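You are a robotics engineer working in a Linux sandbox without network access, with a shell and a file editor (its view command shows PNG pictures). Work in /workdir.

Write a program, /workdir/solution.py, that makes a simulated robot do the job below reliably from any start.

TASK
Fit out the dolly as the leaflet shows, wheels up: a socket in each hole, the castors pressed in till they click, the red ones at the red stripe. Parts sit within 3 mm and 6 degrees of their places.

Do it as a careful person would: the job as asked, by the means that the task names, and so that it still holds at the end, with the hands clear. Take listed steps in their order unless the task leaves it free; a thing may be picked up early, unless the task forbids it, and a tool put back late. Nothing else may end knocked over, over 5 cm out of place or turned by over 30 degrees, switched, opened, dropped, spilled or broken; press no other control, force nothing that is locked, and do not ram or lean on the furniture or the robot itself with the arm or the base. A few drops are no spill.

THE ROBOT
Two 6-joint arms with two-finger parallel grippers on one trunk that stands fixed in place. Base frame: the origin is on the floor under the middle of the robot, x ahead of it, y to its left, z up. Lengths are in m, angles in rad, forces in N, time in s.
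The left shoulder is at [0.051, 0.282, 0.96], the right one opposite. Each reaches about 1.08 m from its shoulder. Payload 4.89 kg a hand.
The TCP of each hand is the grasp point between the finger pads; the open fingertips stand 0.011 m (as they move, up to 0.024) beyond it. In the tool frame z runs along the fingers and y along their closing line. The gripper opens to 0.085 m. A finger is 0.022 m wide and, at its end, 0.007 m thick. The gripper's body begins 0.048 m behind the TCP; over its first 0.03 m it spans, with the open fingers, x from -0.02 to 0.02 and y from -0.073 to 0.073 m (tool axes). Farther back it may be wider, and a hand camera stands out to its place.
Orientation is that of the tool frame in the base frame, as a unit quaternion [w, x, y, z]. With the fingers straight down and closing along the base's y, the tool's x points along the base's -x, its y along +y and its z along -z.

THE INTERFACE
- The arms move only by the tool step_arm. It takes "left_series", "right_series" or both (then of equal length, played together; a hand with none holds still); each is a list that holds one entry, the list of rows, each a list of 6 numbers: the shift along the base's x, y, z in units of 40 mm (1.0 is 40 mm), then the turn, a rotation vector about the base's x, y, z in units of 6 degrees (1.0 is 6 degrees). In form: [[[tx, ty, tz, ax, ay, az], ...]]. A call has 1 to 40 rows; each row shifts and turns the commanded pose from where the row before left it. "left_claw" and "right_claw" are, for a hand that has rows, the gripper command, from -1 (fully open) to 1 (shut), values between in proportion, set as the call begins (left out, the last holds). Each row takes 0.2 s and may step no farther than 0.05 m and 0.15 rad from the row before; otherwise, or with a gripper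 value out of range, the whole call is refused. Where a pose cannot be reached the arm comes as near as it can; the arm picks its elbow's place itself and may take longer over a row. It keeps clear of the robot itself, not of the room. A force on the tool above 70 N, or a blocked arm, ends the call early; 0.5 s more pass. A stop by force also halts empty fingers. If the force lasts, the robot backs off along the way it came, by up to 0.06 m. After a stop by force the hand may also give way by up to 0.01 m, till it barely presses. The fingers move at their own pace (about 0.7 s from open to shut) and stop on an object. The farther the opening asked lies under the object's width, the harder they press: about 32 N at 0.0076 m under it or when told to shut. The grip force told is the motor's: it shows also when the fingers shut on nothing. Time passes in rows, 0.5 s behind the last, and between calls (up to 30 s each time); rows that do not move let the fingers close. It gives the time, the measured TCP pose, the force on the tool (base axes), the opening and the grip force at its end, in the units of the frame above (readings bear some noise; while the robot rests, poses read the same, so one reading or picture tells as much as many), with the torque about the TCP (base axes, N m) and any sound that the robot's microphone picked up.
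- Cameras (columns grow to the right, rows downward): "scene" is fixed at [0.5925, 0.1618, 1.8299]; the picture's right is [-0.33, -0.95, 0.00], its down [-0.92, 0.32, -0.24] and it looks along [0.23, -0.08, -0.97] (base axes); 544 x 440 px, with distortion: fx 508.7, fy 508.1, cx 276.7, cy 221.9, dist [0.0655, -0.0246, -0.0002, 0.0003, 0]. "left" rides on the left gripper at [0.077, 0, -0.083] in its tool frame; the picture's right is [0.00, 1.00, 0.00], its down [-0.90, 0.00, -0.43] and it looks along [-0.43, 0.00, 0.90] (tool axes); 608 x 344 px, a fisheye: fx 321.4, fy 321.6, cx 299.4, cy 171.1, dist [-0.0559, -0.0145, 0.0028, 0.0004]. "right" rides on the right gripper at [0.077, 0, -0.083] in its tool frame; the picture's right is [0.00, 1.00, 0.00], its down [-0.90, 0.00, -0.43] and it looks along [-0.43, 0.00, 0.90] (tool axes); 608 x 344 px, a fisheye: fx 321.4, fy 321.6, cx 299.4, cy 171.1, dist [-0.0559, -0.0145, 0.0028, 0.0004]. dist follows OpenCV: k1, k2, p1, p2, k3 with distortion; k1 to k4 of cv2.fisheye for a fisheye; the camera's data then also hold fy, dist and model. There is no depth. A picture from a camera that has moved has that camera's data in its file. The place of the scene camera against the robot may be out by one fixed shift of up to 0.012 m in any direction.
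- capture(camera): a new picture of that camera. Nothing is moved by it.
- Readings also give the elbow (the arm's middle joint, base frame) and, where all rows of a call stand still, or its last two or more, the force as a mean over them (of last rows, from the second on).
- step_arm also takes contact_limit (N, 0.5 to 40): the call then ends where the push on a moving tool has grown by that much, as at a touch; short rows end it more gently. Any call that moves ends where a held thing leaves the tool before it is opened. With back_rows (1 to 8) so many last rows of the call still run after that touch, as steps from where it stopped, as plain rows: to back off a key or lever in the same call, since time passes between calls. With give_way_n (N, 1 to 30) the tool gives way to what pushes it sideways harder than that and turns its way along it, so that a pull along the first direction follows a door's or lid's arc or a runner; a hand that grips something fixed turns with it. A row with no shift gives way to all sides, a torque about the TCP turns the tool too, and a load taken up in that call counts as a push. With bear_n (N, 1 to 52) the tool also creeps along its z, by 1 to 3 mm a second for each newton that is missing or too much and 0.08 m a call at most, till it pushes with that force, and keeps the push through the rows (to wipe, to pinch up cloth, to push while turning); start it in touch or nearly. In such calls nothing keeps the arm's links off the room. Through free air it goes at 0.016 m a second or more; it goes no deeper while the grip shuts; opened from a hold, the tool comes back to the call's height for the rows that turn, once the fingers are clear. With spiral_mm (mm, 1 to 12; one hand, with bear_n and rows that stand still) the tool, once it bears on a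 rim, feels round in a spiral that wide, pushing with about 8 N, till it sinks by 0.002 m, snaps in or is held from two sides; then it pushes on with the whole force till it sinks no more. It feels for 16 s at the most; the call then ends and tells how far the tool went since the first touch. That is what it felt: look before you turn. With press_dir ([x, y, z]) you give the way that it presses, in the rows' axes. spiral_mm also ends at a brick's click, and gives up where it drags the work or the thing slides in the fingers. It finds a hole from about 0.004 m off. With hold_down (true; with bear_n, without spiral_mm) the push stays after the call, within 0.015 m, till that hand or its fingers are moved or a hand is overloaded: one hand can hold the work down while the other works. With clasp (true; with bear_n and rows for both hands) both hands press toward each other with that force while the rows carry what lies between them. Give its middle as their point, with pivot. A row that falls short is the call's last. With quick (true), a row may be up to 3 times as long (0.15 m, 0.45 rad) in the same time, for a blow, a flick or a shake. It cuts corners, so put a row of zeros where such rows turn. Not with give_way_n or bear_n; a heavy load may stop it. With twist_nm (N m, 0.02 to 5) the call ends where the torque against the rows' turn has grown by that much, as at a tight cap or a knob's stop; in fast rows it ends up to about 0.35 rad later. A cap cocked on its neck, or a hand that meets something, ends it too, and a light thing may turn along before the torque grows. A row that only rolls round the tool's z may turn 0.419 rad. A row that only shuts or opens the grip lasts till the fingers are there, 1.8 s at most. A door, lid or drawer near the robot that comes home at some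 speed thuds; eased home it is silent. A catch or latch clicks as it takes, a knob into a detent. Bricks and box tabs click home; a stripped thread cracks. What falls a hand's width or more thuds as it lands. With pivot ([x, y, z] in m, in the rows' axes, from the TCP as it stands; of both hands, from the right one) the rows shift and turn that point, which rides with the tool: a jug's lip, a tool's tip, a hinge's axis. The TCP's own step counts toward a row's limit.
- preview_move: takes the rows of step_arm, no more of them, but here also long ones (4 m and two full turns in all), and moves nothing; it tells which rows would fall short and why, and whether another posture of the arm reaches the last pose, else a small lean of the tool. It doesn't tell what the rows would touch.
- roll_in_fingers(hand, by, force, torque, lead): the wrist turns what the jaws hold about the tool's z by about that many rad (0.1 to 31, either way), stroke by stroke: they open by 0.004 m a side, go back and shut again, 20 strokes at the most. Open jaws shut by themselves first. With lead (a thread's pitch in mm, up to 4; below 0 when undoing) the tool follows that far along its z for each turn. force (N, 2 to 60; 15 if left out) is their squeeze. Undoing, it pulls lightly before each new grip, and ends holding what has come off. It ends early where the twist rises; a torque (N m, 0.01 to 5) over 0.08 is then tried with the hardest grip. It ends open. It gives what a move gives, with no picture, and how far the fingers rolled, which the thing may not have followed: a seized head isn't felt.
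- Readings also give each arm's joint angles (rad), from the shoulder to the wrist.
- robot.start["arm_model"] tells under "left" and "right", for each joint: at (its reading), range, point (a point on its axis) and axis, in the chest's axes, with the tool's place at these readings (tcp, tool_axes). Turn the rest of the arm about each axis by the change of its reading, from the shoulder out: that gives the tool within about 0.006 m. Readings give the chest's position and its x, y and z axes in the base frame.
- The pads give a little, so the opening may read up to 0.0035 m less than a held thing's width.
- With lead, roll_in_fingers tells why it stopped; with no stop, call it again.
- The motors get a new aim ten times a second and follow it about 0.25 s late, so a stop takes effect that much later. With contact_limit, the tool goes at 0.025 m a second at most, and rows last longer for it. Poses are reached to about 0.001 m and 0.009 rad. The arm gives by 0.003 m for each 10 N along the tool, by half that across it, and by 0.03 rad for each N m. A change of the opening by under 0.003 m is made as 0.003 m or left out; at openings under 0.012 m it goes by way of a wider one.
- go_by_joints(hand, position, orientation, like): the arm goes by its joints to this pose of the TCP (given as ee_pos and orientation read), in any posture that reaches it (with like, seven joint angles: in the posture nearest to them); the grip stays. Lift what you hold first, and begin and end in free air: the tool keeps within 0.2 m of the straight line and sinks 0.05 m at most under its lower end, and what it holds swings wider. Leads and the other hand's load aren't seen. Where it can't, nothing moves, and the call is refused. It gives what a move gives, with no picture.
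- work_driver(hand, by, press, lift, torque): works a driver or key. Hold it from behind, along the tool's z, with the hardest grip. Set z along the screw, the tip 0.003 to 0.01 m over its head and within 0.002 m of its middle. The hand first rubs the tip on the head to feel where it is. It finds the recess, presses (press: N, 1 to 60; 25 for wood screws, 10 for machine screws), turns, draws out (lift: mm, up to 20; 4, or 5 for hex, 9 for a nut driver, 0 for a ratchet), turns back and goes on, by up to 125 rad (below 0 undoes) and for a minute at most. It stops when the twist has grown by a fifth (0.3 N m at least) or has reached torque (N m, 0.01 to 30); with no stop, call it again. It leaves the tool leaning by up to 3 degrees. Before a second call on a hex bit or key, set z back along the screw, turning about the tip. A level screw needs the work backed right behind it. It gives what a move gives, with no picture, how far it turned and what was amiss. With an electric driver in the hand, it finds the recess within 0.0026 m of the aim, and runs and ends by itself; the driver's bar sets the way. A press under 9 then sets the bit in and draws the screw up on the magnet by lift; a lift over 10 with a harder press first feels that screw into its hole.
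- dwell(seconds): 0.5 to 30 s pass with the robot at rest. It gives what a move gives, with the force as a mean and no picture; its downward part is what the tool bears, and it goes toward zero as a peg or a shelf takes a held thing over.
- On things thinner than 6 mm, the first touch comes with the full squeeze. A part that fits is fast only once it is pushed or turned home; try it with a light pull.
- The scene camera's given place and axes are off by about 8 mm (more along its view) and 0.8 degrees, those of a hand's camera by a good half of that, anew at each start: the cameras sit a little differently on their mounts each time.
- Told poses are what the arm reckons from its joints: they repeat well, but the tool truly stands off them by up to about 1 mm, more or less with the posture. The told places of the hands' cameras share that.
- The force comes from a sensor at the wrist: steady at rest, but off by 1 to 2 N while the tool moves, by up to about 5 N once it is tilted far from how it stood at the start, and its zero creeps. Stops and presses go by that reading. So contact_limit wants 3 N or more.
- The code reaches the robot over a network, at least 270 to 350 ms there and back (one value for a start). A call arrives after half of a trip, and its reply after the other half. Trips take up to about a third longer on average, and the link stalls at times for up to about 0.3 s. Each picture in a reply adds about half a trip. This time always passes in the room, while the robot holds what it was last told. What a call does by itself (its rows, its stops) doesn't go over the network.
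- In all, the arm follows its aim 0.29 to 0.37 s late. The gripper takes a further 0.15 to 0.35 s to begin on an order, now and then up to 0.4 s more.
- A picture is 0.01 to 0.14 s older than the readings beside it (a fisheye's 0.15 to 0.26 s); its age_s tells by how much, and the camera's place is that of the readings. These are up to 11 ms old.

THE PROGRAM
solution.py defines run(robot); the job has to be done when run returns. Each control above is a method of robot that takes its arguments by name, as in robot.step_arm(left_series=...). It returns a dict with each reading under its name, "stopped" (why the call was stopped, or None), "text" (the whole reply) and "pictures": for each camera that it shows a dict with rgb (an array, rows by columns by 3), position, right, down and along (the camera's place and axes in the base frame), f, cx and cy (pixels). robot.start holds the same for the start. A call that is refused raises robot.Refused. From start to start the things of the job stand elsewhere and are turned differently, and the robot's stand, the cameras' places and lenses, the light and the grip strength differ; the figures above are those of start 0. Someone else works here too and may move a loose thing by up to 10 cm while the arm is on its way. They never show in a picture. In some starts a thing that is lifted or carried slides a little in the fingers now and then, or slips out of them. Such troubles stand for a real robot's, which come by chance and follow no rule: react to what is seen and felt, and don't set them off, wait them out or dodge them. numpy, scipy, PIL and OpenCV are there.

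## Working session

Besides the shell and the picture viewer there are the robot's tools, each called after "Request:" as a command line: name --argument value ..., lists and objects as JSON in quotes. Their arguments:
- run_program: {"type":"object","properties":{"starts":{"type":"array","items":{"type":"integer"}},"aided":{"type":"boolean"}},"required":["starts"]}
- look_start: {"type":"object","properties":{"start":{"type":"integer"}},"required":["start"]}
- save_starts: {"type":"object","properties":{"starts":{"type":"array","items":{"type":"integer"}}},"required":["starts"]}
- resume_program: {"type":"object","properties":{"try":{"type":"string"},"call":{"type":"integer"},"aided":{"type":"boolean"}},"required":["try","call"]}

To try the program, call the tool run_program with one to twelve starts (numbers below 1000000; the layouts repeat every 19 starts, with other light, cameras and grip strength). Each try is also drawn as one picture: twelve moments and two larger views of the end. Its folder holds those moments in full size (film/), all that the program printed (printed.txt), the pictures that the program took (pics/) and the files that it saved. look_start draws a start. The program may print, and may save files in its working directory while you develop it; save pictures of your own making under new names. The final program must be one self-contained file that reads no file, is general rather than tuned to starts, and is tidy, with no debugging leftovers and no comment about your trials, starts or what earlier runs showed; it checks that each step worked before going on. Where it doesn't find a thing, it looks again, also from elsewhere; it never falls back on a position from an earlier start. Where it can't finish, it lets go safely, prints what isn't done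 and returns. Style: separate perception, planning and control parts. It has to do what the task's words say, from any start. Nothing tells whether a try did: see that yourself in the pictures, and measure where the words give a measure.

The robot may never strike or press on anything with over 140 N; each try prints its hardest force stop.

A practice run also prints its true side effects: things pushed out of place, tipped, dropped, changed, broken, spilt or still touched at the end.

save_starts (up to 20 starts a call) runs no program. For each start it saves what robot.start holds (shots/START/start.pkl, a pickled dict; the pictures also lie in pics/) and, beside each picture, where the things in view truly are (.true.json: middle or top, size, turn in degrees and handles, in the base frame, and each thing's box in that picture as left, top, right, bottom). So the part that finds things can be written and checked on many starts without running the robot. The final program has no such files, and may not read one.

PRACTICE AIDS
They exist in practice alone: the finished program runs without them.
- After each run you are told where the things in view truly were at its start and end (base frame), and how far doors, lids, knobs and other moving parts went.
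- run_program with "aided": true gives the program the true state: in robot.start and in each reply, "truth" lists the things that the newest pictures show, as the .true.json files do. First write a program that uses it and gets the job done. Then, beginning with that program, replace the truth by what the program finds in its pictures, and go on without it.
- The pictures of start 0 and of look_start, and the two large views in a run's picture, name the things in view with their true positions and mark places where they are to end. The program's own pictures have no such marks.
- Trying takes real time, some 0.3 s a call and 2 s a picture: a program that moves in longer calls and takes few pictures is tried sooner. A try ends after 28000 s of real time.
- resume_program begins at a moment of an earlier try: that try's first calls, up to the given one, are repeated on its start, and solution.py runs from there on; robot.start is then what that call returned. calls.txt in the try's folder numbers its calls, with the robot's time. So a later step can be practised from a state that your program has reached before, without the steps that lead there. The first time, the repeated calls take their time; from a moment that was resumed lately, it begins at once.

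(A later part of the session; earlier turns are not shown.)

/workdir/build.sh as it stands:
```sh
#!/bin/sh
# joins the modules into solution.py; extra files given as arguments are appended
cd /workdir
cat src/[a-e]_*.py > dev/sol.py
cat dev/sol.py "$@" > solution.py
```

```bash
cd /workdir && cat src/c_planning.py
```

```text
# =====================================================================================
# Planning
# =====================================================================================

def ramp(value, free, full):
    """0 up to `free`, 1 at `full`, rising with the square between and beyond."""
    return np.maximum((value - free) / (full - free), 0) ** 2


class Chain:
    """Kinematics of one arm: a turret, three parallel joints, and a wrist of two.

    The right arm is the mirror image of the left one.
    """

    UPPER_ARM, FOREARM, OFFSET, WRIST, HAND = 0.425, 0.392, 0.134, 0.1, 0.242

    def __init__(self, start, side):
        model = start["arm_model"][side]
        chest = frame(np.array(start["chest axes"]).T, start["chest position"])
        self.side = side
        self.sign = 1 if side == "left" else -1
        self.mirror = np.diag([1.0, self.sign, 1, 1])
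        self.foot = shift(spot(chest, np.array(model["point"][0]))) @ self.mirror
        self.limits = np.delete(model["range"], 2, axis=0)

    def joints(self, tools):
        """Joint angles with the elbow up; beyond its reach the arm is given as stretched."""
        local = inverse(self.foot) @ tools @ self.mirror
        wrist = spot(local, -self.HAND * Z)
        span = np.maximum(length(wrist[..., :2]), self.OFFSET)
        heading = np.arctan2(wrist[..., 1], wrist[..., 0]) + np.arcsin(self.OFFSET / span)
        local = turn(Z, -heading) @ local
        along = local[..., :3, 2]
        pitch = np.arctan2(-along[..., 0], -along[..., 2])
        swing = np.arcsin(np.clip(along[..., 1], -1, 1))
        link = turn(Y, pitch)[..., :3, 0]
        roll = np.arctan2((local[..., :3, 1] * link).sum(-1), -(local[..., :3, 0] * link).sum(-1))
        end = spot(local, -self.HAND * Z) - self.WRIST * link
        square = end[..., 0] ** 2 + end[..., 2] ** 2 - self.UPPER_ARM ** 2 - self.FOREARM ** 2
        elbow = np.arccos(np.clip(square / (2 * self.UPPER_ARM * self.FOREARM), -1, 1))
        shoulder = np.arctan2(end[..., 0], end[..., 2]) - np.arctan2(
            self.FOREARM * np.sin(elbow), self.UPPER_ARM + self.FOREARM * np.cos(elbow))
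        return np.stack([-heading, shoulder, elbow, shoulder + elbow - pitch,
                         swing + np.pi / 2, -roll], -1)

    def links(self, joints):
        """Poses at the elbow, at the forearm's end, at the wrist's middle, and of the tool."""
        turret, shoulder, elbow, bend, swing, roll = np.moveaxis(joints, -1, 0)
        upper = self.foot @ turn(Z, -turret) @ turn(Y, shoulder) @ shift(self.UPPER_ARM * Z)
        fore = upper @ turn(Y, elbow) @ shift(self.FOREARM * Z)
        wrist = fore @ turn(Y, -bend) @ shift((self.WRIST, -self.OFFSET, 0))
        tool = (wrist @ turn(X, swing - np.pi / 2) @ turn(Z, roll) @ turn(Y, np.pi)
                @ shift(self.HAND * Z) @ self.mirror)
        return upper, fore, wrist, tool

    def balls(self, joints):
        """Middles of balls, ARM_RADIUS large, that stand for the arm behind the hand."""
        upper, fore, wrist, _ = self.links(joints)
        return np.stack([spot(upper, -0.04 * Y), spot(upper, -0.13 * Y),
                         spot(fore, -self.FOREARM / 2 * Z), spot(fore, 0 * Z),
                         spot(wrist, -self.WRIST * X), spot(wrist, 0 * Z)], -2)

    def strain(self, joints):
        """How awkward a posture is; infinite where the arm could not be trusted to get there."""
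        room = np.minimum(joints - self.limits[:, 0], self.limits[:, 1] - joints).min(-1)
        elbow, swing = joints[..., 2], np.abs(joints[..., 4] - np.pi / 2)
        cost = ramp(elbow, 0.9, 0.35) + ramp(swing, 0.8, 1.15) + ramp(room, 0.2, 0.05)
        return np.where((elbow > 0.3) & (swing < 1.2) & (room > 0.04), cost, np.inf)

    def can_follow(self, joints):
        inside = (joints > self.limits[:, 0] + 0.01) & (joints < self.limits[:, 1] - 0.01)
        smooth = np.abs(np.diff(joints, axis=0)).max() < 0.5
        return smooth and inside[1:].all() and joints[1:, 2].min() > 0.2


class Room:
    """What the arm has to keep off. Gaps wider than FAR are given as FAR."""

    FAR, ARM_RADIUS = 0.02, 0.07
    RIMS = np.concatenate([solid.edge_points[solid.edge_points[:, 2] > 0.004]
                           for solid in BOARD.solids + DECK.solids if solid.colour == WOOD])

    def __init__(self, board, parts):
        self.board, self.to_board = board, inverse(board)
        skins = [moved(part.pose, part.kind.shape.skin) for part in parts]
        self.points = np.concatenate([moved(board, self.RIMS)] + skins)
        self.tree = cKDTree(self.points)

    def block_gaps(self, poses, points):
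        """For each pose, the least gap between the points that it carries and the fixed things."""
        placed = moved(self.to_board @ poses, points)
        low = np.nonzero(placed[..., 2] < 0.03 + self.FAR)
        gaps = box_gaps(placed, KEEP_OUT_BLOCKS).min((0, 2), initial=self.FAR)
        np.minimum.at(gaps, low[0], box_gaps(placed[low], FIXED_BLOCKS).min(0))
        return gaps

    def hand_gaps(self, tools, opening):
        boxes = hand_blocks(round(opening * 1000))
        gaps = self.block_gaps(tools, hand_corners(round(opening * 1000)))
        middles = spot(tools, -0.07 * Z)
        reach = 0.16 + length(middles - middles.mean(0)).max()
        near = self.points[length(self.points - middles.mean(0)) < reach]
        near = np.c_[near, np.ones(len(near))].astype(np.float32)
        x, y, z = (inverse(tools)[:, axis].astype(np.float32) @ near.T for axis in range(3))
        y = np.abs(y)
        tool, point = np.nonzero((z < boxes[0, 1, 2] + self.FAR) & (y < 0.075 + self.FAR)
                                 & (np.abs(x) < np.where(z < -0.06, 0.1, 0.02) + self.FAR))
        local = np.c_[x[tool, point], y[tool, point], z[tool, point]]
        np.minimum.at(gaps, tool, box_gaps(local, boxes).min(0))
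        return gaps

    def arm_gaps(self, chain, joints):
        balls = chain.balls(joints)
        fixed = box_gaps(moved(self.to_board, balls), np.r_[FIXED_BLOCKS, KEEP_OUT_BLOCKS]).min(0)
        loose = self.tree.query(balls, distance_upper_bound=self.ARM_RADIUS + self.FAR)[0]
        return np.minimum(np.minimum(fixed, loose).min(-1) - self.ARM_RADIUS, self.FAR)

    def part_gaps(self, kind, poses):
        points = kind.shape.skin[::3]
        loose = self.tree.query(moved(poses, points), distance_upper_bound=self.FAR)[0]
        return np.minimum(self.block_gaps(poses, points), loose.min(-1))


def line(first, last, count=12):
    """Poses along the straight way from one pose to another."""
    share = np.linspace(0, 1, count)
    rotation = turn(turn_between(first, last), share)[:, :3, :3] @ first[:3, :3]
    return frame(rotation, first[:3, 3] + share[:, None] * (last[:3, 3] - first[:3, 3]))


def path_gaps(chain, room, path, opening, load=None):
    """Gaps along a path, or None if the arm cannot follow it."""
    joints = chain.joints(path)
    if not chain.can_follow(joints):
        return None
    gaps = np.minimum(room.hand_gaps(path, opening), room.arm_gaps(chain, joints))
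    if load is not None:
        gaps = np.minimum(gaps, room.part_gaps(load.kind, path @ load.pose))
    return gaps


def find_path(chain, room, start, goal, opening, load=None):
    """The lowest roomy way between two poses: up, across as the joints would turn, and down."""
    best, best_gap = None, 0.002
    for rise, straight in product((0, 0.025, 0.05, 0.08, 0.12, 0.17), (True, False)):
        ends = np.array([start, goal])
        ends[:, 2, 3] = np.maximum(ends[:, 2, 3], ends[:, 2, 3].min() + rise)
        across = chain.links(np.linspace(*chain.joints(ends), 48))[3]
        if straight:
            across[:, :3, :3] = np.concatenate([ends[:1], across[1:-1], ends[1:]])[:, :3, :3]
            across[:, :3, 3] = np.linspace(*ends[:, :3, 3], len(across))
        path = np.concatenate([line(start, ends[0], 4), across, line(ends[1], goal, 4)])
        gaps = path_gaps(chain, room, path, opening, load)
        if gaps is None:
            continue
        from_ends = np.minimum(length(path[:, :3, 3] - start[:3, 3]) + Room.FAR - gaps[0],
                               length(path[:, :3, 3] - goal[:3, 3]) + Room.FAR - gaps[-1])
        allowance = np.maximum(Room.FAR - gaps[[0, -1]].min() - from_ends / 3, 0)
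        gap = (gaps + allowance).min()
        if gap > best_gap:
            best, best_gap = path, gap
        if gap > 0.9 * Room.FAR:
            break
    return best


# The tool pointing down with its camera on the robot's side, in the board's frame.
POINTING_DOWN = frame(np.array([-Y, -X, -Z]).T)


def viewpoints(chain, room, target, distance, lean, roll):
    """Free poses from which the camera sees the target, those most like the wish first.

    The wish is the tool's lean away from the robot and its roll, both in degrees.
    """
    changes = np.array(list(product((0, 12, 24, 36, -12), (0, 15, -15), (0, 25, -25))))
    leans, sways, rolls = ((changes + (lean, 0, roll * chain.sign)) * DEGREE).T
    tools = room.board @ turn(X, leans) @ turn(Y, sways) @ POINTING_DOWN @ turn(Z, rolls)
    aim = spot(CAMERA_MOUNT, distance * unit(Z - 0.08 * Y))
    tools[:, :3, 3] += target - spot(tools, aim)
    joints = chain.joints(tools)
    costs = length(changes / (20, 20, 40)) + chain.strain(joints)
    gaps = np.minimum(room.hand_gaps(tools, WIDE_OPEN), room.arm_gaps(chain, joints))
    return [tools[k] for k in np.argsort(costs) if np.isfinite(costs[k]) and gaps[k] > 0.015]


def resting_pose(chain):
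    """Fingers down, drawn back from the bench on the arm's own side."""
    return frame(np.diag([-1.0, 1, -1]), (0.42, 0.3 * chain.sign, 1.06))


PLAY = 0.006  # how much wider than a part the fingers open at the least
BACK_OFF, LIFT = 0.07, 0.045


@dataclass
class Grasps:
    """Ways to hold a part: the tool's poses in its frame, the widths held, and what each costs.

    Only in an exact grasp does the camera see enough of the part to steer it into a hole.
    """
    tools: np.ndarray
    widths: np.ndarray
    costs: np.ndarray
    exact: np.ndarray


def pinch(centre, closing, width, lean, roll, depth):
    """The tool's pose with the fingertips `depth` beyond the centre; unleant it points down."""
    across = np.cross(closing, -Z)
    axes = frame(np.array([unit(across), closing, np.cross(unit(across), closing)]).T, centre)
    return axes @ turn(Y, lean * DEGREE) @ turn(Z, roll * DEGREE) @ shift((depth - fingertip(width)) * Z)


def pinch_across(kind, axes, lean, roll, depth):
    """A pinch round as much of the part as comes between the pads: the tool's pose and the width."""
    tool = axes @ pinch(0 * Z, Y, WIDE_OPEN, lean, roll, depth)
    x, y, z = moved(inverse(tool), kind.shape.edge_points).T
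    spanned = y[(np.abs(x) < 0.0115) & (z < fingertip(WIDE_OPEN))]
    width = min(round(np.ptp(spanned), 3), WIDE_OPEN)
    return tool @ shift((0, spanned.min() + width / 2, fingertip(WIDE_OPEN) - fingertip(width))), width


def slanted_pinches(kind):
    """Across a lying part at any slant from its axis, to get it out of a narrow spot.

    Off the firm slants the part may turn between the pads, and is then taken anew.
    """
    if kind is SOCKET:
        middle, sides, depths, firm = -0.005 * Z, (90,), (0, 0.004), [(0, 0)]
    else:
        middle, sides, depths = WHEEL_CENTRE, (90, -90), (0.004, 0.009)
        firm = [(0, 0.0065), (35, -0.003), (50, 0.005)]  # from the wheel to the crown, past the stem
    slants = firm + [(slant, 0) for slant in range(-75, 76, 15) if slant]
    for (slant, aside), side in product(slants, sides):
        axes = shift(middle) @ turn(Y, slant * DEGREE) @ shift(aside * X) @ turn(X, side * DEGREE)
        for lean, roll, depth in product(range(-45, 46, 15), (0, 180), depths):
            tool, width = pinch_across(kind, axes, lean, roll, depth)
            cost = ramp(-depth, -depths[1], 0) + ramp(abs(lean), 30, 45)
            if width < WIDE_OPEN - PLAY:
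                yield tool, width, cost + (0.7 if (slant, aside) in firm else 4), False


def socket_pinches():
    """By the flange and by the body."""
    width = 2 * FLANGE_RADIUS
    for lean, depth in product(range(-90, 91, 10), (0, 0.002, 0.005, 0.008)):
        cost = 0.5 * (depth < 0.002) + ramp(abs(lean), 0, 60)
        yield pinch(SOCKET.centre, Y, width, lean, 0, depth), width, cost, True
    width = 2 * BODY_RADIUS
    for lean, depth in product(range(90, 271, 15), (0.002, 0.005)):
        yield pinch(-0.012 * Z, Y, width, lean, 0, depth), width, 1.0, False


def castor_pinches():
    """By the wheel's tread and by the fork's sides."""
    width = 2 * WHEEL_RADIUS
    for slant, lean, roll, depth in product(range(-60, 61, 15), range(-90, 91, 15), (0, 180),
                                            (0.004, 0.009, 0.015)):
        closing = turn(Y, slant * DEGREE)[:3, 0]
        cost = ramp(abs(slant), 0, 65) + ramp(-depth, -0.015, -0.001) * np.cos(lean * DEGREE)
        yield pinch(WHEEL_CENTRE, closing, width, lean, roll, depth), width, cost, True
    for lean, roll, depth in product(range(-120, 121, 15), (0, 180), (0.006, 0.012, 0.018)):
        cost = 0.3 + ramp(-depth, -0.018, -0.002)
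        yield pinch(WHEEL_CENTRE, Y, FORK_WIDTH, lean, roll, depth), FORK_WIDTH, cost, False


@lru_cache(maxsize=None)
def grasps_for(kind):
    """The pinches in which only the pads touch the part."""
    def fits(tool, width, *_):
        points = moved(inverse(tool), kind.shape.skin)
        points[:, 1] = np.abs(points[:, 1])
        shut = box_gaps(points, hand_blocks(round(width * 1000))).min(1)
        coming = box_gaps(points + np.array([0, 0.02])[:, None, None] * Z,
                          hand_blocks(round((width + PLAY) * 1000)))
        return shut[0] > -0.0005 and shut[1:].min() > 0.003 and coming.min() > 0.002

    pinches = [*(socket_pinches() if kind is SOCKET else castor_pinches()), *slanted_pinches(kind)]
    tools, widths, costs, exact = map(np.array, zip(*(each for each in pinches if fits(*each))))
    off_axis = tilt(unit(spot(tools, CAMERA_MOUNT[:3, 3]) - kind.centre))
    end_on = np.exp(-(off_axis / 0.22) ** 2)  # seen along its axis, a part hides how it leans
    return Grasps(tools, widths, costs + 1.5 * end_on * exact, exact)


@dataclass(eq=False)
class Station:
    """Where a part is taken or left: its pose, and whether it stands in a hole there."""
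    kind: Kind
    pose: np.ndarray
    in_hole: bool = False
    drop: float = 0.0  # from how high the part may be let go, to keep the fingers off the ground
    pressed: bool = False

    @property
    def poses(self):
        """All the poses that are as good: a socket may be turned about its axis."""
        return self.pose @ turn(Z, np.arange(0, 360, 15 if self.kind is SOCKET else 360) * DEGREE)

    @property
    def hover(self):
        """The shift from here to where the part is clear of the hole or the ground."""
        return shift(((self.kind.shank if self.in_hole else 0.012) + 0.012) * Z)

    def shares_hole_with(self, pose):
        return (self.in_hole and length(pose[:3, 3] - self.pose[:3, 3]) < 0.006
                and tilt(pose[:3, 2]) < 10 * DEGREE)

    def stances(self, chains, room, grasps, least_gap=0.0012):
        """For each arm and grasp: what it costs to hold the part here, and the tool's best pose."""
        poses = self.poses
        tools = (poses @ grasps.tools[:, None]).reshape(-1, 4, 4)
        widths = np.repeat(grasps.widths, len(poses))
        costs = np.full((len(chains), len(tools)), np.inf)
        usable = np.repeat(grasps.exact | (not self.in_hole), len(poses)) & (tools[:, 2, 2] < 0.1)
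        for width in np.unique(widths[usable]):
            chosen = np.nonzero(usable & (widths == width))[0]
            rises = self.rises(tools[chosen], width)
            tools[chosen, 2, 3] += rises
            chosen, rises = chosen[rises <= self.drop], rises[rises <= self.drop]
            costs[:, chosen] = 80 * rises + stance_costs(chains, room, tools[chosen], width, least_gap)
        costs += ramp(tilt(-tools[:, :3, 2]), 0.35, 0.95 if self.pressed else 1.5)
        costs = costs.reshape(len(chains), -1, len(poses))
        best = costs.argmin(-1) + np.arange(costs.shape[1]) * len(poses)
        return costs.min(-1), tools[best]

    def rises(self, tools, width):
        if not self.drop:
            return np.zeros(len(tools))
        lowest = moved(tools, hand_corners(round(width * 1000)))
        ground = self.pose[2, 3] if self.in_hole else moved(self.pose, self.kind.shape.skin)[:, 2].min()
        return np.maximum(ground + 0.0025 - lowest[..., 2].min(1), 0)


def stance_costs(chains, room, tools, width, least_gap):
    """For each arm and pose: the cost of coming in open, shutting and lifting, or the reverse."""
    back, up = shift(-BACK_OFF * Z), shift(LIFT * Z)
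    joints = [chain.joints(np.array([tools, tools @ back, up @ tools])) for chain in chains]
    costs = np.array([chain.strain(angles).max(0) for chain, angles in zip(chains, joints)])
    gaps = np.where(np.isfinite(costs).any(0), Room.FAR, -1)
    checks = [(tools, width + PLAY), (tools, width), (shift(0.02 * Z) @ tools, width),
              (up @ tools, width), (tools @ shift(-0.025 * Z), width + PLAY), (tools @ back, width + PLAY)]
    for poses, opening in checks:
        left = gaps > least_gap
        if left.any():
            gaps[left] = np.minimum(gaps[left], room.hand_gaps(poses[left], opening))
    for cost, chain, angles in zip(costs, chains, joints):
        left = (gaps > least_gap) & np.isfinite(cost)
        left[left] = room.arm_gaps(chain, angles[:2, left]).min(0) > 0.005
        cost[~left] = np.inf
    return costs + ramp(-gaps, -0.009, -0.0015)


def free_spots(room):
    """Flat spots on the deck and on the mat where a part may be laid down."""
    spots = moved(room.board, np.array([(0, -0.02, DECK_BLOCK[1, 2])]
                                       + [(0.385 * x, -0.065 * y, 0) for x, y in SIGNS]))
    return spots[room.tree.query(spots + 0.015 * Z)[0] > 0.05]


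def stands_on_edge(part):
    return part.kind is not SOCKET and abs(part.pose[2, 0]) > 0.5


def lying_stations(part, room):
    """The part on its side, turned every way, on each free spot.

    A castor on its edge can be held by its sides only: left half way over, it settles on its side.
    """
    kind = part.kind
    slopes = (72, 96) if kind is SOCKET else (90, -90)
    rolls = (0, -45, 45) if stands_on_edge(part) else (0,)
    for ground, slope, roll, angle in product(free_spots(room)[:3], slopes, rolls, range(0, 360, 45)):
        pose = turn(Z, angle * DEGREE) @ turn(X, slope * DEGREE) @ turn(Z, roll * DEGREE)
        pose = pose @ shift(-kind.shape.middle)
        pose = shift(ground - moved(pose, kind.shape.skin)[:, 2].min() * Z) @ pose
        if room.part_gaps(kind, (shift(0.012 * Z) @ pose)[None])[0] > 0.008:
            yield Station(kind, pose, drop=0.004)


def standing_stations(kind, room, seats):
    """A castor standing, turned every way, in each of those holes that is free."""
    poses = [frame((room.board @ turn(Z, angle * DEGREE))[:3, :3], seat)
             for seat, angle in product(seats, range(0, 360, 30)) if kind is not SOCKET]
    return [Station(kind, pose, in_hole=True) for pose in poses
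            if room.part_gaps(kind, (shift((kind.shank + 0.008) * Z) @ pose)[None])[0] > 0.005]


class Route:
    """The cheapest way to bring a part to one of the goals, by way of the stops where need be."""

    REGRASP_COST = 1.0

    def __init__(self, chains, room, part, goals, stops=(), shunned=()):
        self.part, self.goals, self.stations = part, goals, [*goals, *stops]
        grasps = grasps_for(part.kind)
        costs = np.array([station.stances(chains, room, grasps)[0] + 1.0 * (not station.in_hole)
                          for station in self.stations])
        self.remaining = np.r_[np.zeros(len(goals)), np.full(len(stops), np.inf)]
        for _ in range(3):
            onward = (costs + self.remaining[:, None, None]).min(0) + grasps.costs
            self.remaining[len(goals):] = (costs + onward).min((1, 2))[len(goals):] + self.REGRASP_COST
        totals, tools = Station(part.kind, part.pose).stances(chains, room, grasps)
        for failed in shunned:
            totals += 2 * np.exp(-(length(turn_between(tools, failed)) / 0.4) ** 2
                                 - (length(tools[..., :3, 3] - failed[:3, 3]) / 0.03) ** 2)
        totals += onward
        choices = list(zip(*np.unravel_index(np.argsort(totals, axis=None)[:20], totals.shape)))

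        def can_swivel(arm, k):
            return (totals[arm, k] < totals.min() + 1.5 and np.isfinite(costs[0, arm, k])
                    and swivel_path(chains[arm], room, tools[arm, k], goals[0].pose @ grasps.tools[k],
                                    part.pose[:3, 3], grasps.widths[k]) is not None)

        self.in_socket = goals[0].pressed and goals[0].shares_hole_with(part.pose)
        self.arm, k = next((each for each in choices if self.in_socket and can_swivel(*each)), choices[0])
        self.cost, self.width, self.exact = totals.min(), grasps.widths[k], grasps.exact[k]
        self.grasp = inverse(part.pose) @ tools[self.arm, k]

    def destinations(self, chain, room, load):
        """Where the part can go as it is really held, best first: (cost, station, the tool's pose)."""
        grasps = Grasps(*map(np.array, ([inverse(load.pose)], [self.width], [0], [self.exact])))
        options = []
        for station, remaining in zip(self.stations, self.remaining):
            if np.isfinite(remaining):
                costs, tools = station.stances([chain], room, grasps, least_gap=-0.0005)
                options.append((costs[0, 0] + remaining + (not station.in_hole), station, tools[0, 0]))
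        return sorted((option for option in options if np.isfinite(option[0])), key=lambda option: option[0])


def hinders(part, kind, place):
    """Whether a part lies where one of that kind has to come down to its place."""
    way = moved(shift(np.outer((0, 0.02, 0.04), Z)) @ place, kind.shape.skin).reshape(-1, 3)
    return cKDTree(way).query(moved(part.pose, part.kind.shape.skin))[0].min() < 0.008


def best_opening(room, tool, width):
    """The opening that leaves the fingers most room both from the part and from other things."""
    poses = tool @ shift(np.outer((0, -0.02, -0.04), Z))
    return max((min(width + play, WIDE_OPEN) for play in (0.013, 0.011, 0.009, PLAY)),
               key=lambda opening: min((opening - width) / 2, room.hand_gaps(poses, opening).min()))


def swivel_path(chain, room, start, goal, axis_point, opening):
    """The way from one pose to another by turning about an upright axis, or None."""
    angle = turn_between(start, goal)[2]
    for sweep in (angle, angle - np.copysign(2 * np.pi, angle)):
        path = twist(np.outer(np.linspace(0, sweep, 36), [0, 0, 0, 0, 0, 1]), axis_point) @ start
        gaps = path_gaps(chain, room, path, opening)
        if gaps is not None and gaps.min() > 0.002 and np.isfinite(chain.strain(chain.joints(path))).all():
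            return path
    return None


def same_grasp(part, tool, grasp):
    """The tool's pose for a grasp on a part measured anew; a socket's turn does not count."""
    spins = turn(Z, np.arange(0, 360, 0.5 if part.kind is SOCKET else 360) * DEGREE)
    tools = part.pose @ spins @ grasp
    return tools[length(turn_between(tools, tool)).argmin()]
```

```bash
cd /workdir && cat src/d_control.py
```

```text
# =====================================================================================
# Control
# =====================================================================================

class Arm:
    """One arm with its hand and camera. Moves give True if they ran to their end."""

    ROW_SHIFT, ROW_TURN, MOST_ROWS = 0.04, 6 * DEGREE, 40
    STILL = [0.0] * 6
    STIFFNESS = 3000  # newtons for each metre that the commanded pose lies off, roughly
    TRIES = [radius * turn(Z, 2 * np.pi * step * k / count)[:3, 0]
             for radius, count, step in ((0.0013, 5, 2), (0.0028, 7, 3)) for k in range(count)]

    def __init__(self, robot, side):
        self.robot, self.side = robot, side
        self.chain = Chain(robot.start, side)
        self.camera = Camera(robot.start["pictures"][side])
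        self.sounds = []  # what was heard, with where the hand was then
        self.load = None
        self.drift = np.eye(4)  # the pose that the arm tells, as a change of its true pose
        self.take_readings(robot.start)

    def take_readings(self, reply):
        w, x, y, z = reply[f"{self.side}_orientation"]
        rotation = Rotation.from_quat([x, y, z, w]).as_matrix()
        self.pose = frame(rotation, reply[f"{self.side}_ee_pos"])
        self.force = np.array(reply[f"{self.side}_contact_force"])
        self.opening = float(np.clip(reply[f"{self.side}_grip_width"], 0, WIDE_OPEN))
        self.sounds += [(text, self.pose[:3, 3]) for text in reply["text"].splitlines()
                        if text.startswith("heard")]

    def heard(self, word):
        """Where the hand was at each such sound since this was last asked."""
        places = [place for text, place in self.sounds if word in text]
        self.sounds = [sound for sound in self.sounds if word not in sound[0]]
        return places

    @property
    def height(self):
        return self.pose[2, 3]

    @property
    def holds(self):
        return self.load is not None and self.opening > 0.005

    def play(self, rows, opening=None, **options):
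        if opening is not None:
            options[f"{self.side}_claw"] = float(np.clip(1 - 2 * opening / WIDE_OPEN, -1, 1))
        for first in range(0, len(rows), self.MOST_ROWS):
            series = {f"{self.side}_series": [rows[first:first + self.MOST_ROWS]]}
            reply = self.robot.step_arm(**series, **options)
            self.take_readings(reply)
            if reply["stopped"]:
                return False
        return True

    def follow(self, path, stride=0.035, swing=0.13, **options):
        """Go along the poses, by at most `stride` and `swing` a row, easing in and out."""
        path = np.concatenate([self.pose[None], path])
        effort = np.maximum(length(np.diff(path[:, :3, 3], axis=0)) / stride,
                            length(turn_between(path[:-1], path[1:])) / swing) + 1e-9
        marks = np.r_[0, np.cumsum(effort)]
        pace = np.r_[0.4, np.ones(max(int(np.ceil(marks[-1] - 0.8)), 0)), 0.4]
        index = np.interp(np.r_[0, np.cumsum(pace)] / pace.sum() * marks[-1], marks,
                          np.arange(len(path)))
        before = np.minimum(index.astype(int), len(path) - 2)
        first, last, share = path[before], path[before + 1], index - before
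        poses = turn(turn_between(first, last), share) @ first
        places = first[:, :3, 3] + share[:, None] * (last[:, :3, 3] - first[:, :3, 3])
        rows = np.c_[np.diff(places, axis=0) / self.ROW_SHIFT,
                     turn_between(poses[:-1], poses[1:]) / self.ROW_TURN]
        return self.play(rows.tolist() + [self.STILL] * 2, **options)

    def go(self, pose, **options):
        return self.follow(pose[None], **options)

    def is_at(self, pose):
        return (length(self.pose[:3, 3] - pose[:3, 3]) < 0.004
                and length(turn_between(self.pose, pose)) < 2 * DEGREE)

    def grip(self, opening):
        self.play([self.STILL] * 4, opening)

    def feel_to(self, pose, limit=6.0, stride=0.005):
        """Go straight to a pose, but stop at a touch."""
        return self.go(pose, stride=stride, contact_limit=limit)

    def push(self, *offsets):
        """Shift the commanded pose by each offset in turn, whatever is in the way."""
        rows = []
        for offset in offsets:
            steps = int(length(offset) / 0.004) + 1
            rows += [[*(offset / steps / self.ROW_SHIFT).tolist(), 0, 0, 0]] * steps + [self.STILL]
        return self.play(rows + [self.STILL] * 2)

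    def way_out(self, rest):
        """The level shift that would ease a sideways push on the hand."""
        sideways = (self.force - rest) * (1, 1, 0)
        return unit(sideways) * min(length(sideways) / self.STIFFNESS, 0.002) * (length(sideways) > 1.3)

    def ease_off(self, rest):
        for _ in range(5):
            bearing = max(self.force[2] - rest[2] - 1, 0)
            if bearing < 2 and not self.way_out(rest).any():
                break
            self.push(self.way_out(rest) + bearing / self.STIFFNESS * Z)

    def lower_into(self, floor, inside):
        """Lower the load into a hole, down to the hand's height `floor`. True if it got below `inside`.

        On a slope the hand yields sideways; on a rim or a ledge it tries spots round about.
        """
        rest, centre, tries = self.force, self.pose[:3, 3], iter(self.TRIES)
        for _ in range(20):
            self.feel_to(shift((floor - 0.002 - self.height) * Z) @ self.pose, 4, 0.0025)
            if self.height < floor + 0.003 or not self.holds:
                break
            self.push(-0.003 * Z)
            if self.way_out(rest).any():
                self.push(self.way_out(rest) + 0.002 * Z)
            elif self.force[2] - rest[2] > 2.5:
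                aside = None if self.height < inside else next(tries, None)
                if aside is None:
                    break
                self.push(0.005 * Z, (centre + aside - self.pose[:3, 3]) * (1, 1, 0))
        self.ease_off(rest)
        return self.holds and self.height < inside

    def press_to_click(self, floor):
        """Press the load down, harder step by step. True if it clicks, or bears more than that takes."""
        rest, home = self.force, bool(self.heard("snap"))
        for _ in range(24):
            if home or self.height < floor - 0.012 or not self.push(self.way_out(rest) / 2 - 0.003 * Z):
                break
            home = bool(self.heard("snap")) or self.force[2] - rest[2] > 40
        self.ease_off(rest)
        return home

    def view(self):
        picture = self.robot.capture(camera=self.side)["pictures"][self.side]
        return View(self.camera, picture, self.pose[:3, 3], self.opening)
```

```bash
cd /workdir && cat dev/t_col.py | head -40; python3 -c "
import cv2,numpy as np
fs=['091_left','093_left','096_left','098_left','119_left','121_left']
ims=[cv2.imread('runs/022_start117/pics/%s.png'%f) for f in fs]
cv2.imwrite('v/a.png',np.vstack([np.hstack(ims[i:i+2]) for i in (0,2,4)]))"
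```

```text
from t_cal import *
NAMED={'castor socket':SOCKET,'grey castor':GREY_CASTOR,'red braked castor':RED_CASTOR}
MID={SOCKET:np.array([0,0,-0.006]),GREY_CASTOR:np.array([0.011,0,0.0195]),RED_CASTOR:np.array([0.017,0,0.0195])}
def loadcal(f):
    s,d,cams,V,T=load(f); c=pickle.load(open(f.replace('survey','cal'),'rb'))
    for h in cams: cams[h].mount=c['mounts'][h]
    for v,t in zip(V,c['tools']): v.tool=t
    return s,V,T,c['B'],c['D']
def refit(kind,pose,V,screens,reaches=(5,3,2)):
    back=inverse(np.array([v.pose for v in V]))
    x,n,b=fit_edges([(v,kind.shape) for v in V],lambda x:back@pose@twist(x,kind.centre),np.array([.003]*3+[.15]*3),reaches,screens)
    return pose@twist(x,kind.centre),b.sum()/max(n.sum(),1)
if __name__=='__main__':
  rows=[]
  for f in sorted(glob.glob('/workdir/runs/*/survey.pkl')):
    s,V,T,B,D=loadcal(f); P=[]
    for t in T:
        k=NAMED.get(t['name'])
        if k is None: continue
        near=[v for v in V if length(v.pose[:3,3]-t['centre'])<0.42]; best=(None,0)
        if k is SOCKET: Rs=[turn(Z,a*DEGREE)@turn(X,t['tilt']*DEGREE) for a in (range(0,360,20) if t['tilt']>5 else [0])]
        else: Rs=[turn(Z,t['yaw']*DEGREE)@turn(X,sg*t['tilt']*DEGREE)@turn(Y,p*DEGREE) for sg in (-1,1) for p in ((0,) if t['tilt'] in (0,91) else range(-60,61,15))]
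        for R in Rs:
            pose=shift(t['centre'])@R@shift(-MID[k]); r=refit(k,pose,near,[(BOARD,B),(DECK,D)])
            if r[1]>best[1]: best=r
        P.append((k,best[0],best[1]))
    print(s,[(k.name[0],round(q,2)) for k,p,q in P])
    refs=[]
    for iv,v in enumerate(V):
        rays=v.camera.rays[::3]@v.pose[:3,:3].T; eye=v.pose[:3,3]; depth=np.full(len(rays),np.inf); col=np.full(len(rays),-1)
        for sh,p in [(Shape([Solid(corners(block((-.6,.55),(-.2,.18),(-.1,-.0121))),BENCH,spacing=1)]),B),(BOARD,B),(DECK,D),(finger_shape(v.millimetres),v.tool)]+[(k.shape,p) for k,p,q in P]:
            b=inverse(p); r,c=sh.cast(spot(b,eye),rays@b[:3,:3].T)
            if sh is finger_shape(v.millimetres): c=c*0-1
            if sh is DECK: c=np.where(c==RED,9,c)
            col=np.where(r<depth,c,col); depth=np.minimum(r,depth)
        col[depth>0.45]=-1
        L=np.log(cv2.GaussianBlur(v.rgb.astype(np.float32),(0,0),0.8)+6).reshape(-1,3)[::3]; F=np.c_[L[:,0]-L[:,1],L[:,2]-L[:,1],L[:,1]]
        g=np.median(F[col==GREEN],0); w=np.median(F[col==WOOD],0); refs.append(np.r_[g,w-g])
        for c in range(10):
            i=np.nonzero(col==c)[0]; i=RANDOM.permutation(i)[:300]
```

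View /workdir/v/a.png

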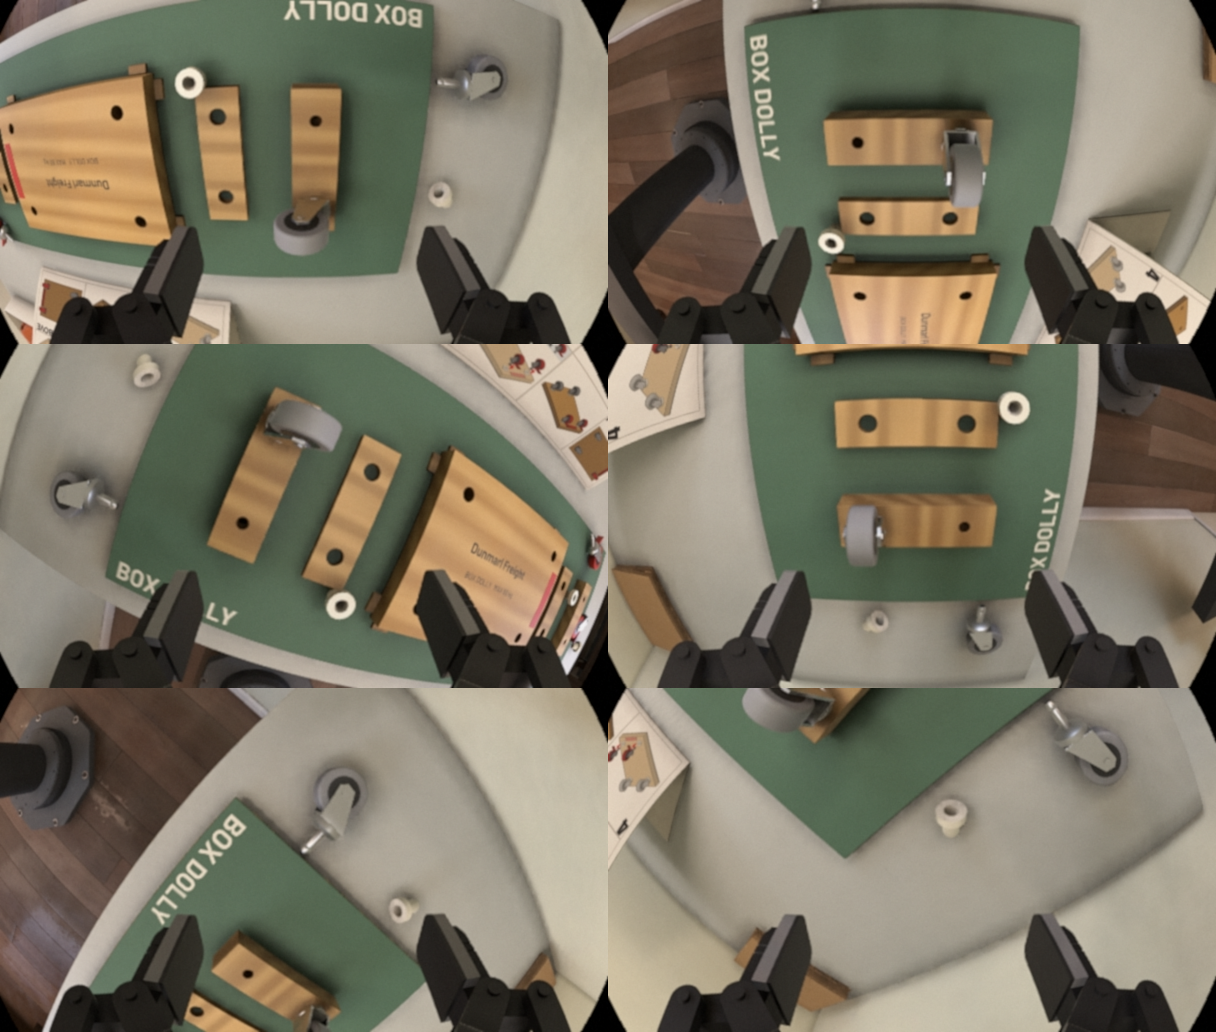

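```bash
cd /workdir && cp -r src /workdir/dev/src_ctx5 && ./build.sh dev/hook.py && cat dev/t_all.py dev/t_false.py; cat runs/022_start117/printed.txt | tail -30 | cut -c1-200; grep -n "LAY\|Searching\|Stopping" runs/022_start130/log.txt; ls runs/022_start130/pics | grep png | tr '\n' ' ' | cut -c1-900
```

```text
# all recent surveys: calibrate and find the parts once, and keep them
from t_run import *
import sol
from multiprocessing import Pool
def one(d):
    run=os.path.basename(d); S,V,q=survey(run); log=[]
    sol.TRACE=lambda n,w,r: log.append((n,w,r))
    S.update(V); pickle.dump([(p.kind.name,p.pose) for p in S.parts],open(d+'/parts.pkl','wb'))
    return '%s q%.2f n%d '%(run,q,len(S.parts))+' '.join('%s%.2f/%.2f'%(n[0],*r) for n,w,r in log)
if __name__=='__main__':
    ds=sorted(sum((glob.glob('/workdir/runs/%s*'%a) for a in sys.argv[1:]),[]))
    with Pool(2) as P:
        for l in P.imap(one,ds): print(l.replace('0.','.'))
# all socket candidates of each survey, as if sockets were always missing
from t_run import *
from multiprocessing import Pool
K={k.name:k for k in KINDS}
def one(d):
    run=os.path.basename(d); S,V,q=survey(run); P=[Part(K[n],p) for n,p in pickle.load(open(d+'/parts.pkl','rb'))]
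    S.parts=[p for p in P if p.kind is not SOCKET]; E=[Evidence(v,S.screens()) for v in V]; out=[]
    for _,place in zip(range(9),likely_spots(SOCKET,E,S.board)):
        near=views_of(place,V); r=S.read_spot(SOCKET,place,[e for e in E if e.view in near]); L=spot(inverse(S.board),place)
        true=any(SOCKET.discord(p.pose,r.pose)<0.004 for p in P if p.kind is SOCKET)
        if S.could_rest(SOCKET,r.pose) and r.edges>0.3: out.append('%s%.2f/%.2f'%('' if true else 'F(%d,%d)'%tuple(L[:2]*100),r.edges,r.colours))
    return '%s q%.2f '%(run[9:],q)+' '.join(out)
if __name__=='__main__':
    with Pool(2) as P:
        for l in P.imap(one,sorted(glob.glob('/workdir/runs/01[789]*'))): print(l.replace('0.','.'))
Searching the whole bench: a socket is not to be seen.
Searching the whole bench: a socket is not to be seen.
Searching the whole bench: a socket is not to be seen.
Stopping: a socket is not to be seen.
Not done: socket 4 of 4.
Not done: grey castor 1 of 2.
Not done: grey castor 2 of 2.
Not done: red castor 1 of 2.
Not done: red castor 2 of 2.
moves 6 calls 304 t 999 real 451
9:LAY socket (0.475, -0.06) 1.612443072194182
18:LAY socket (-0.47, 0.05) 1.6602027626229146
27:LAY grey castor (-0.48, -0.1) 1.0
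139:Searching the whole bench: a socket is not to be seen.
158:Searching the whole bench: a socket is not to be seen.
200:Searching the whole bench: a grey castor is not to be seen.
213:Stopping: a grey castor is not to be seen.
000_left.png 000_right.png 000_scene.png 005_left.png 008_left.png 010_left.png 013_left.png 015_left.png 019_right.png 022_right.png 024_right.png 027_right.png 029_right.png 032_right.png 040_right.png 044_right.png 054_left.png 061_left.png 067_left.png 075_left.png 082_left.png 085_left.png 094_left.png 096_left.png 099_left.png 101_left.png 104_left.png 109_right.png 111_right.png 114_right.png 116_right.png 118_right.png 122_left.png 124_left.png 126_left.png 129_left.png 131_left.png 133_left.png 137_right.png 139_right.png 141_right.png 144_right.png 146_right.png 148_right.png 152_left.png 158_left.png 162_left.png 168_left.png 172_right.png 178_right.png 181_right.png 187_right.png 190_left.png 197_left.png 200_left.png 215_left.png 218_left.png 220_left.png 223_left.png 225_left.png 227_left.png 229_left.png 231_left.png 233_left.png 236_left.png 238_left.png 240_left.png 244_
```

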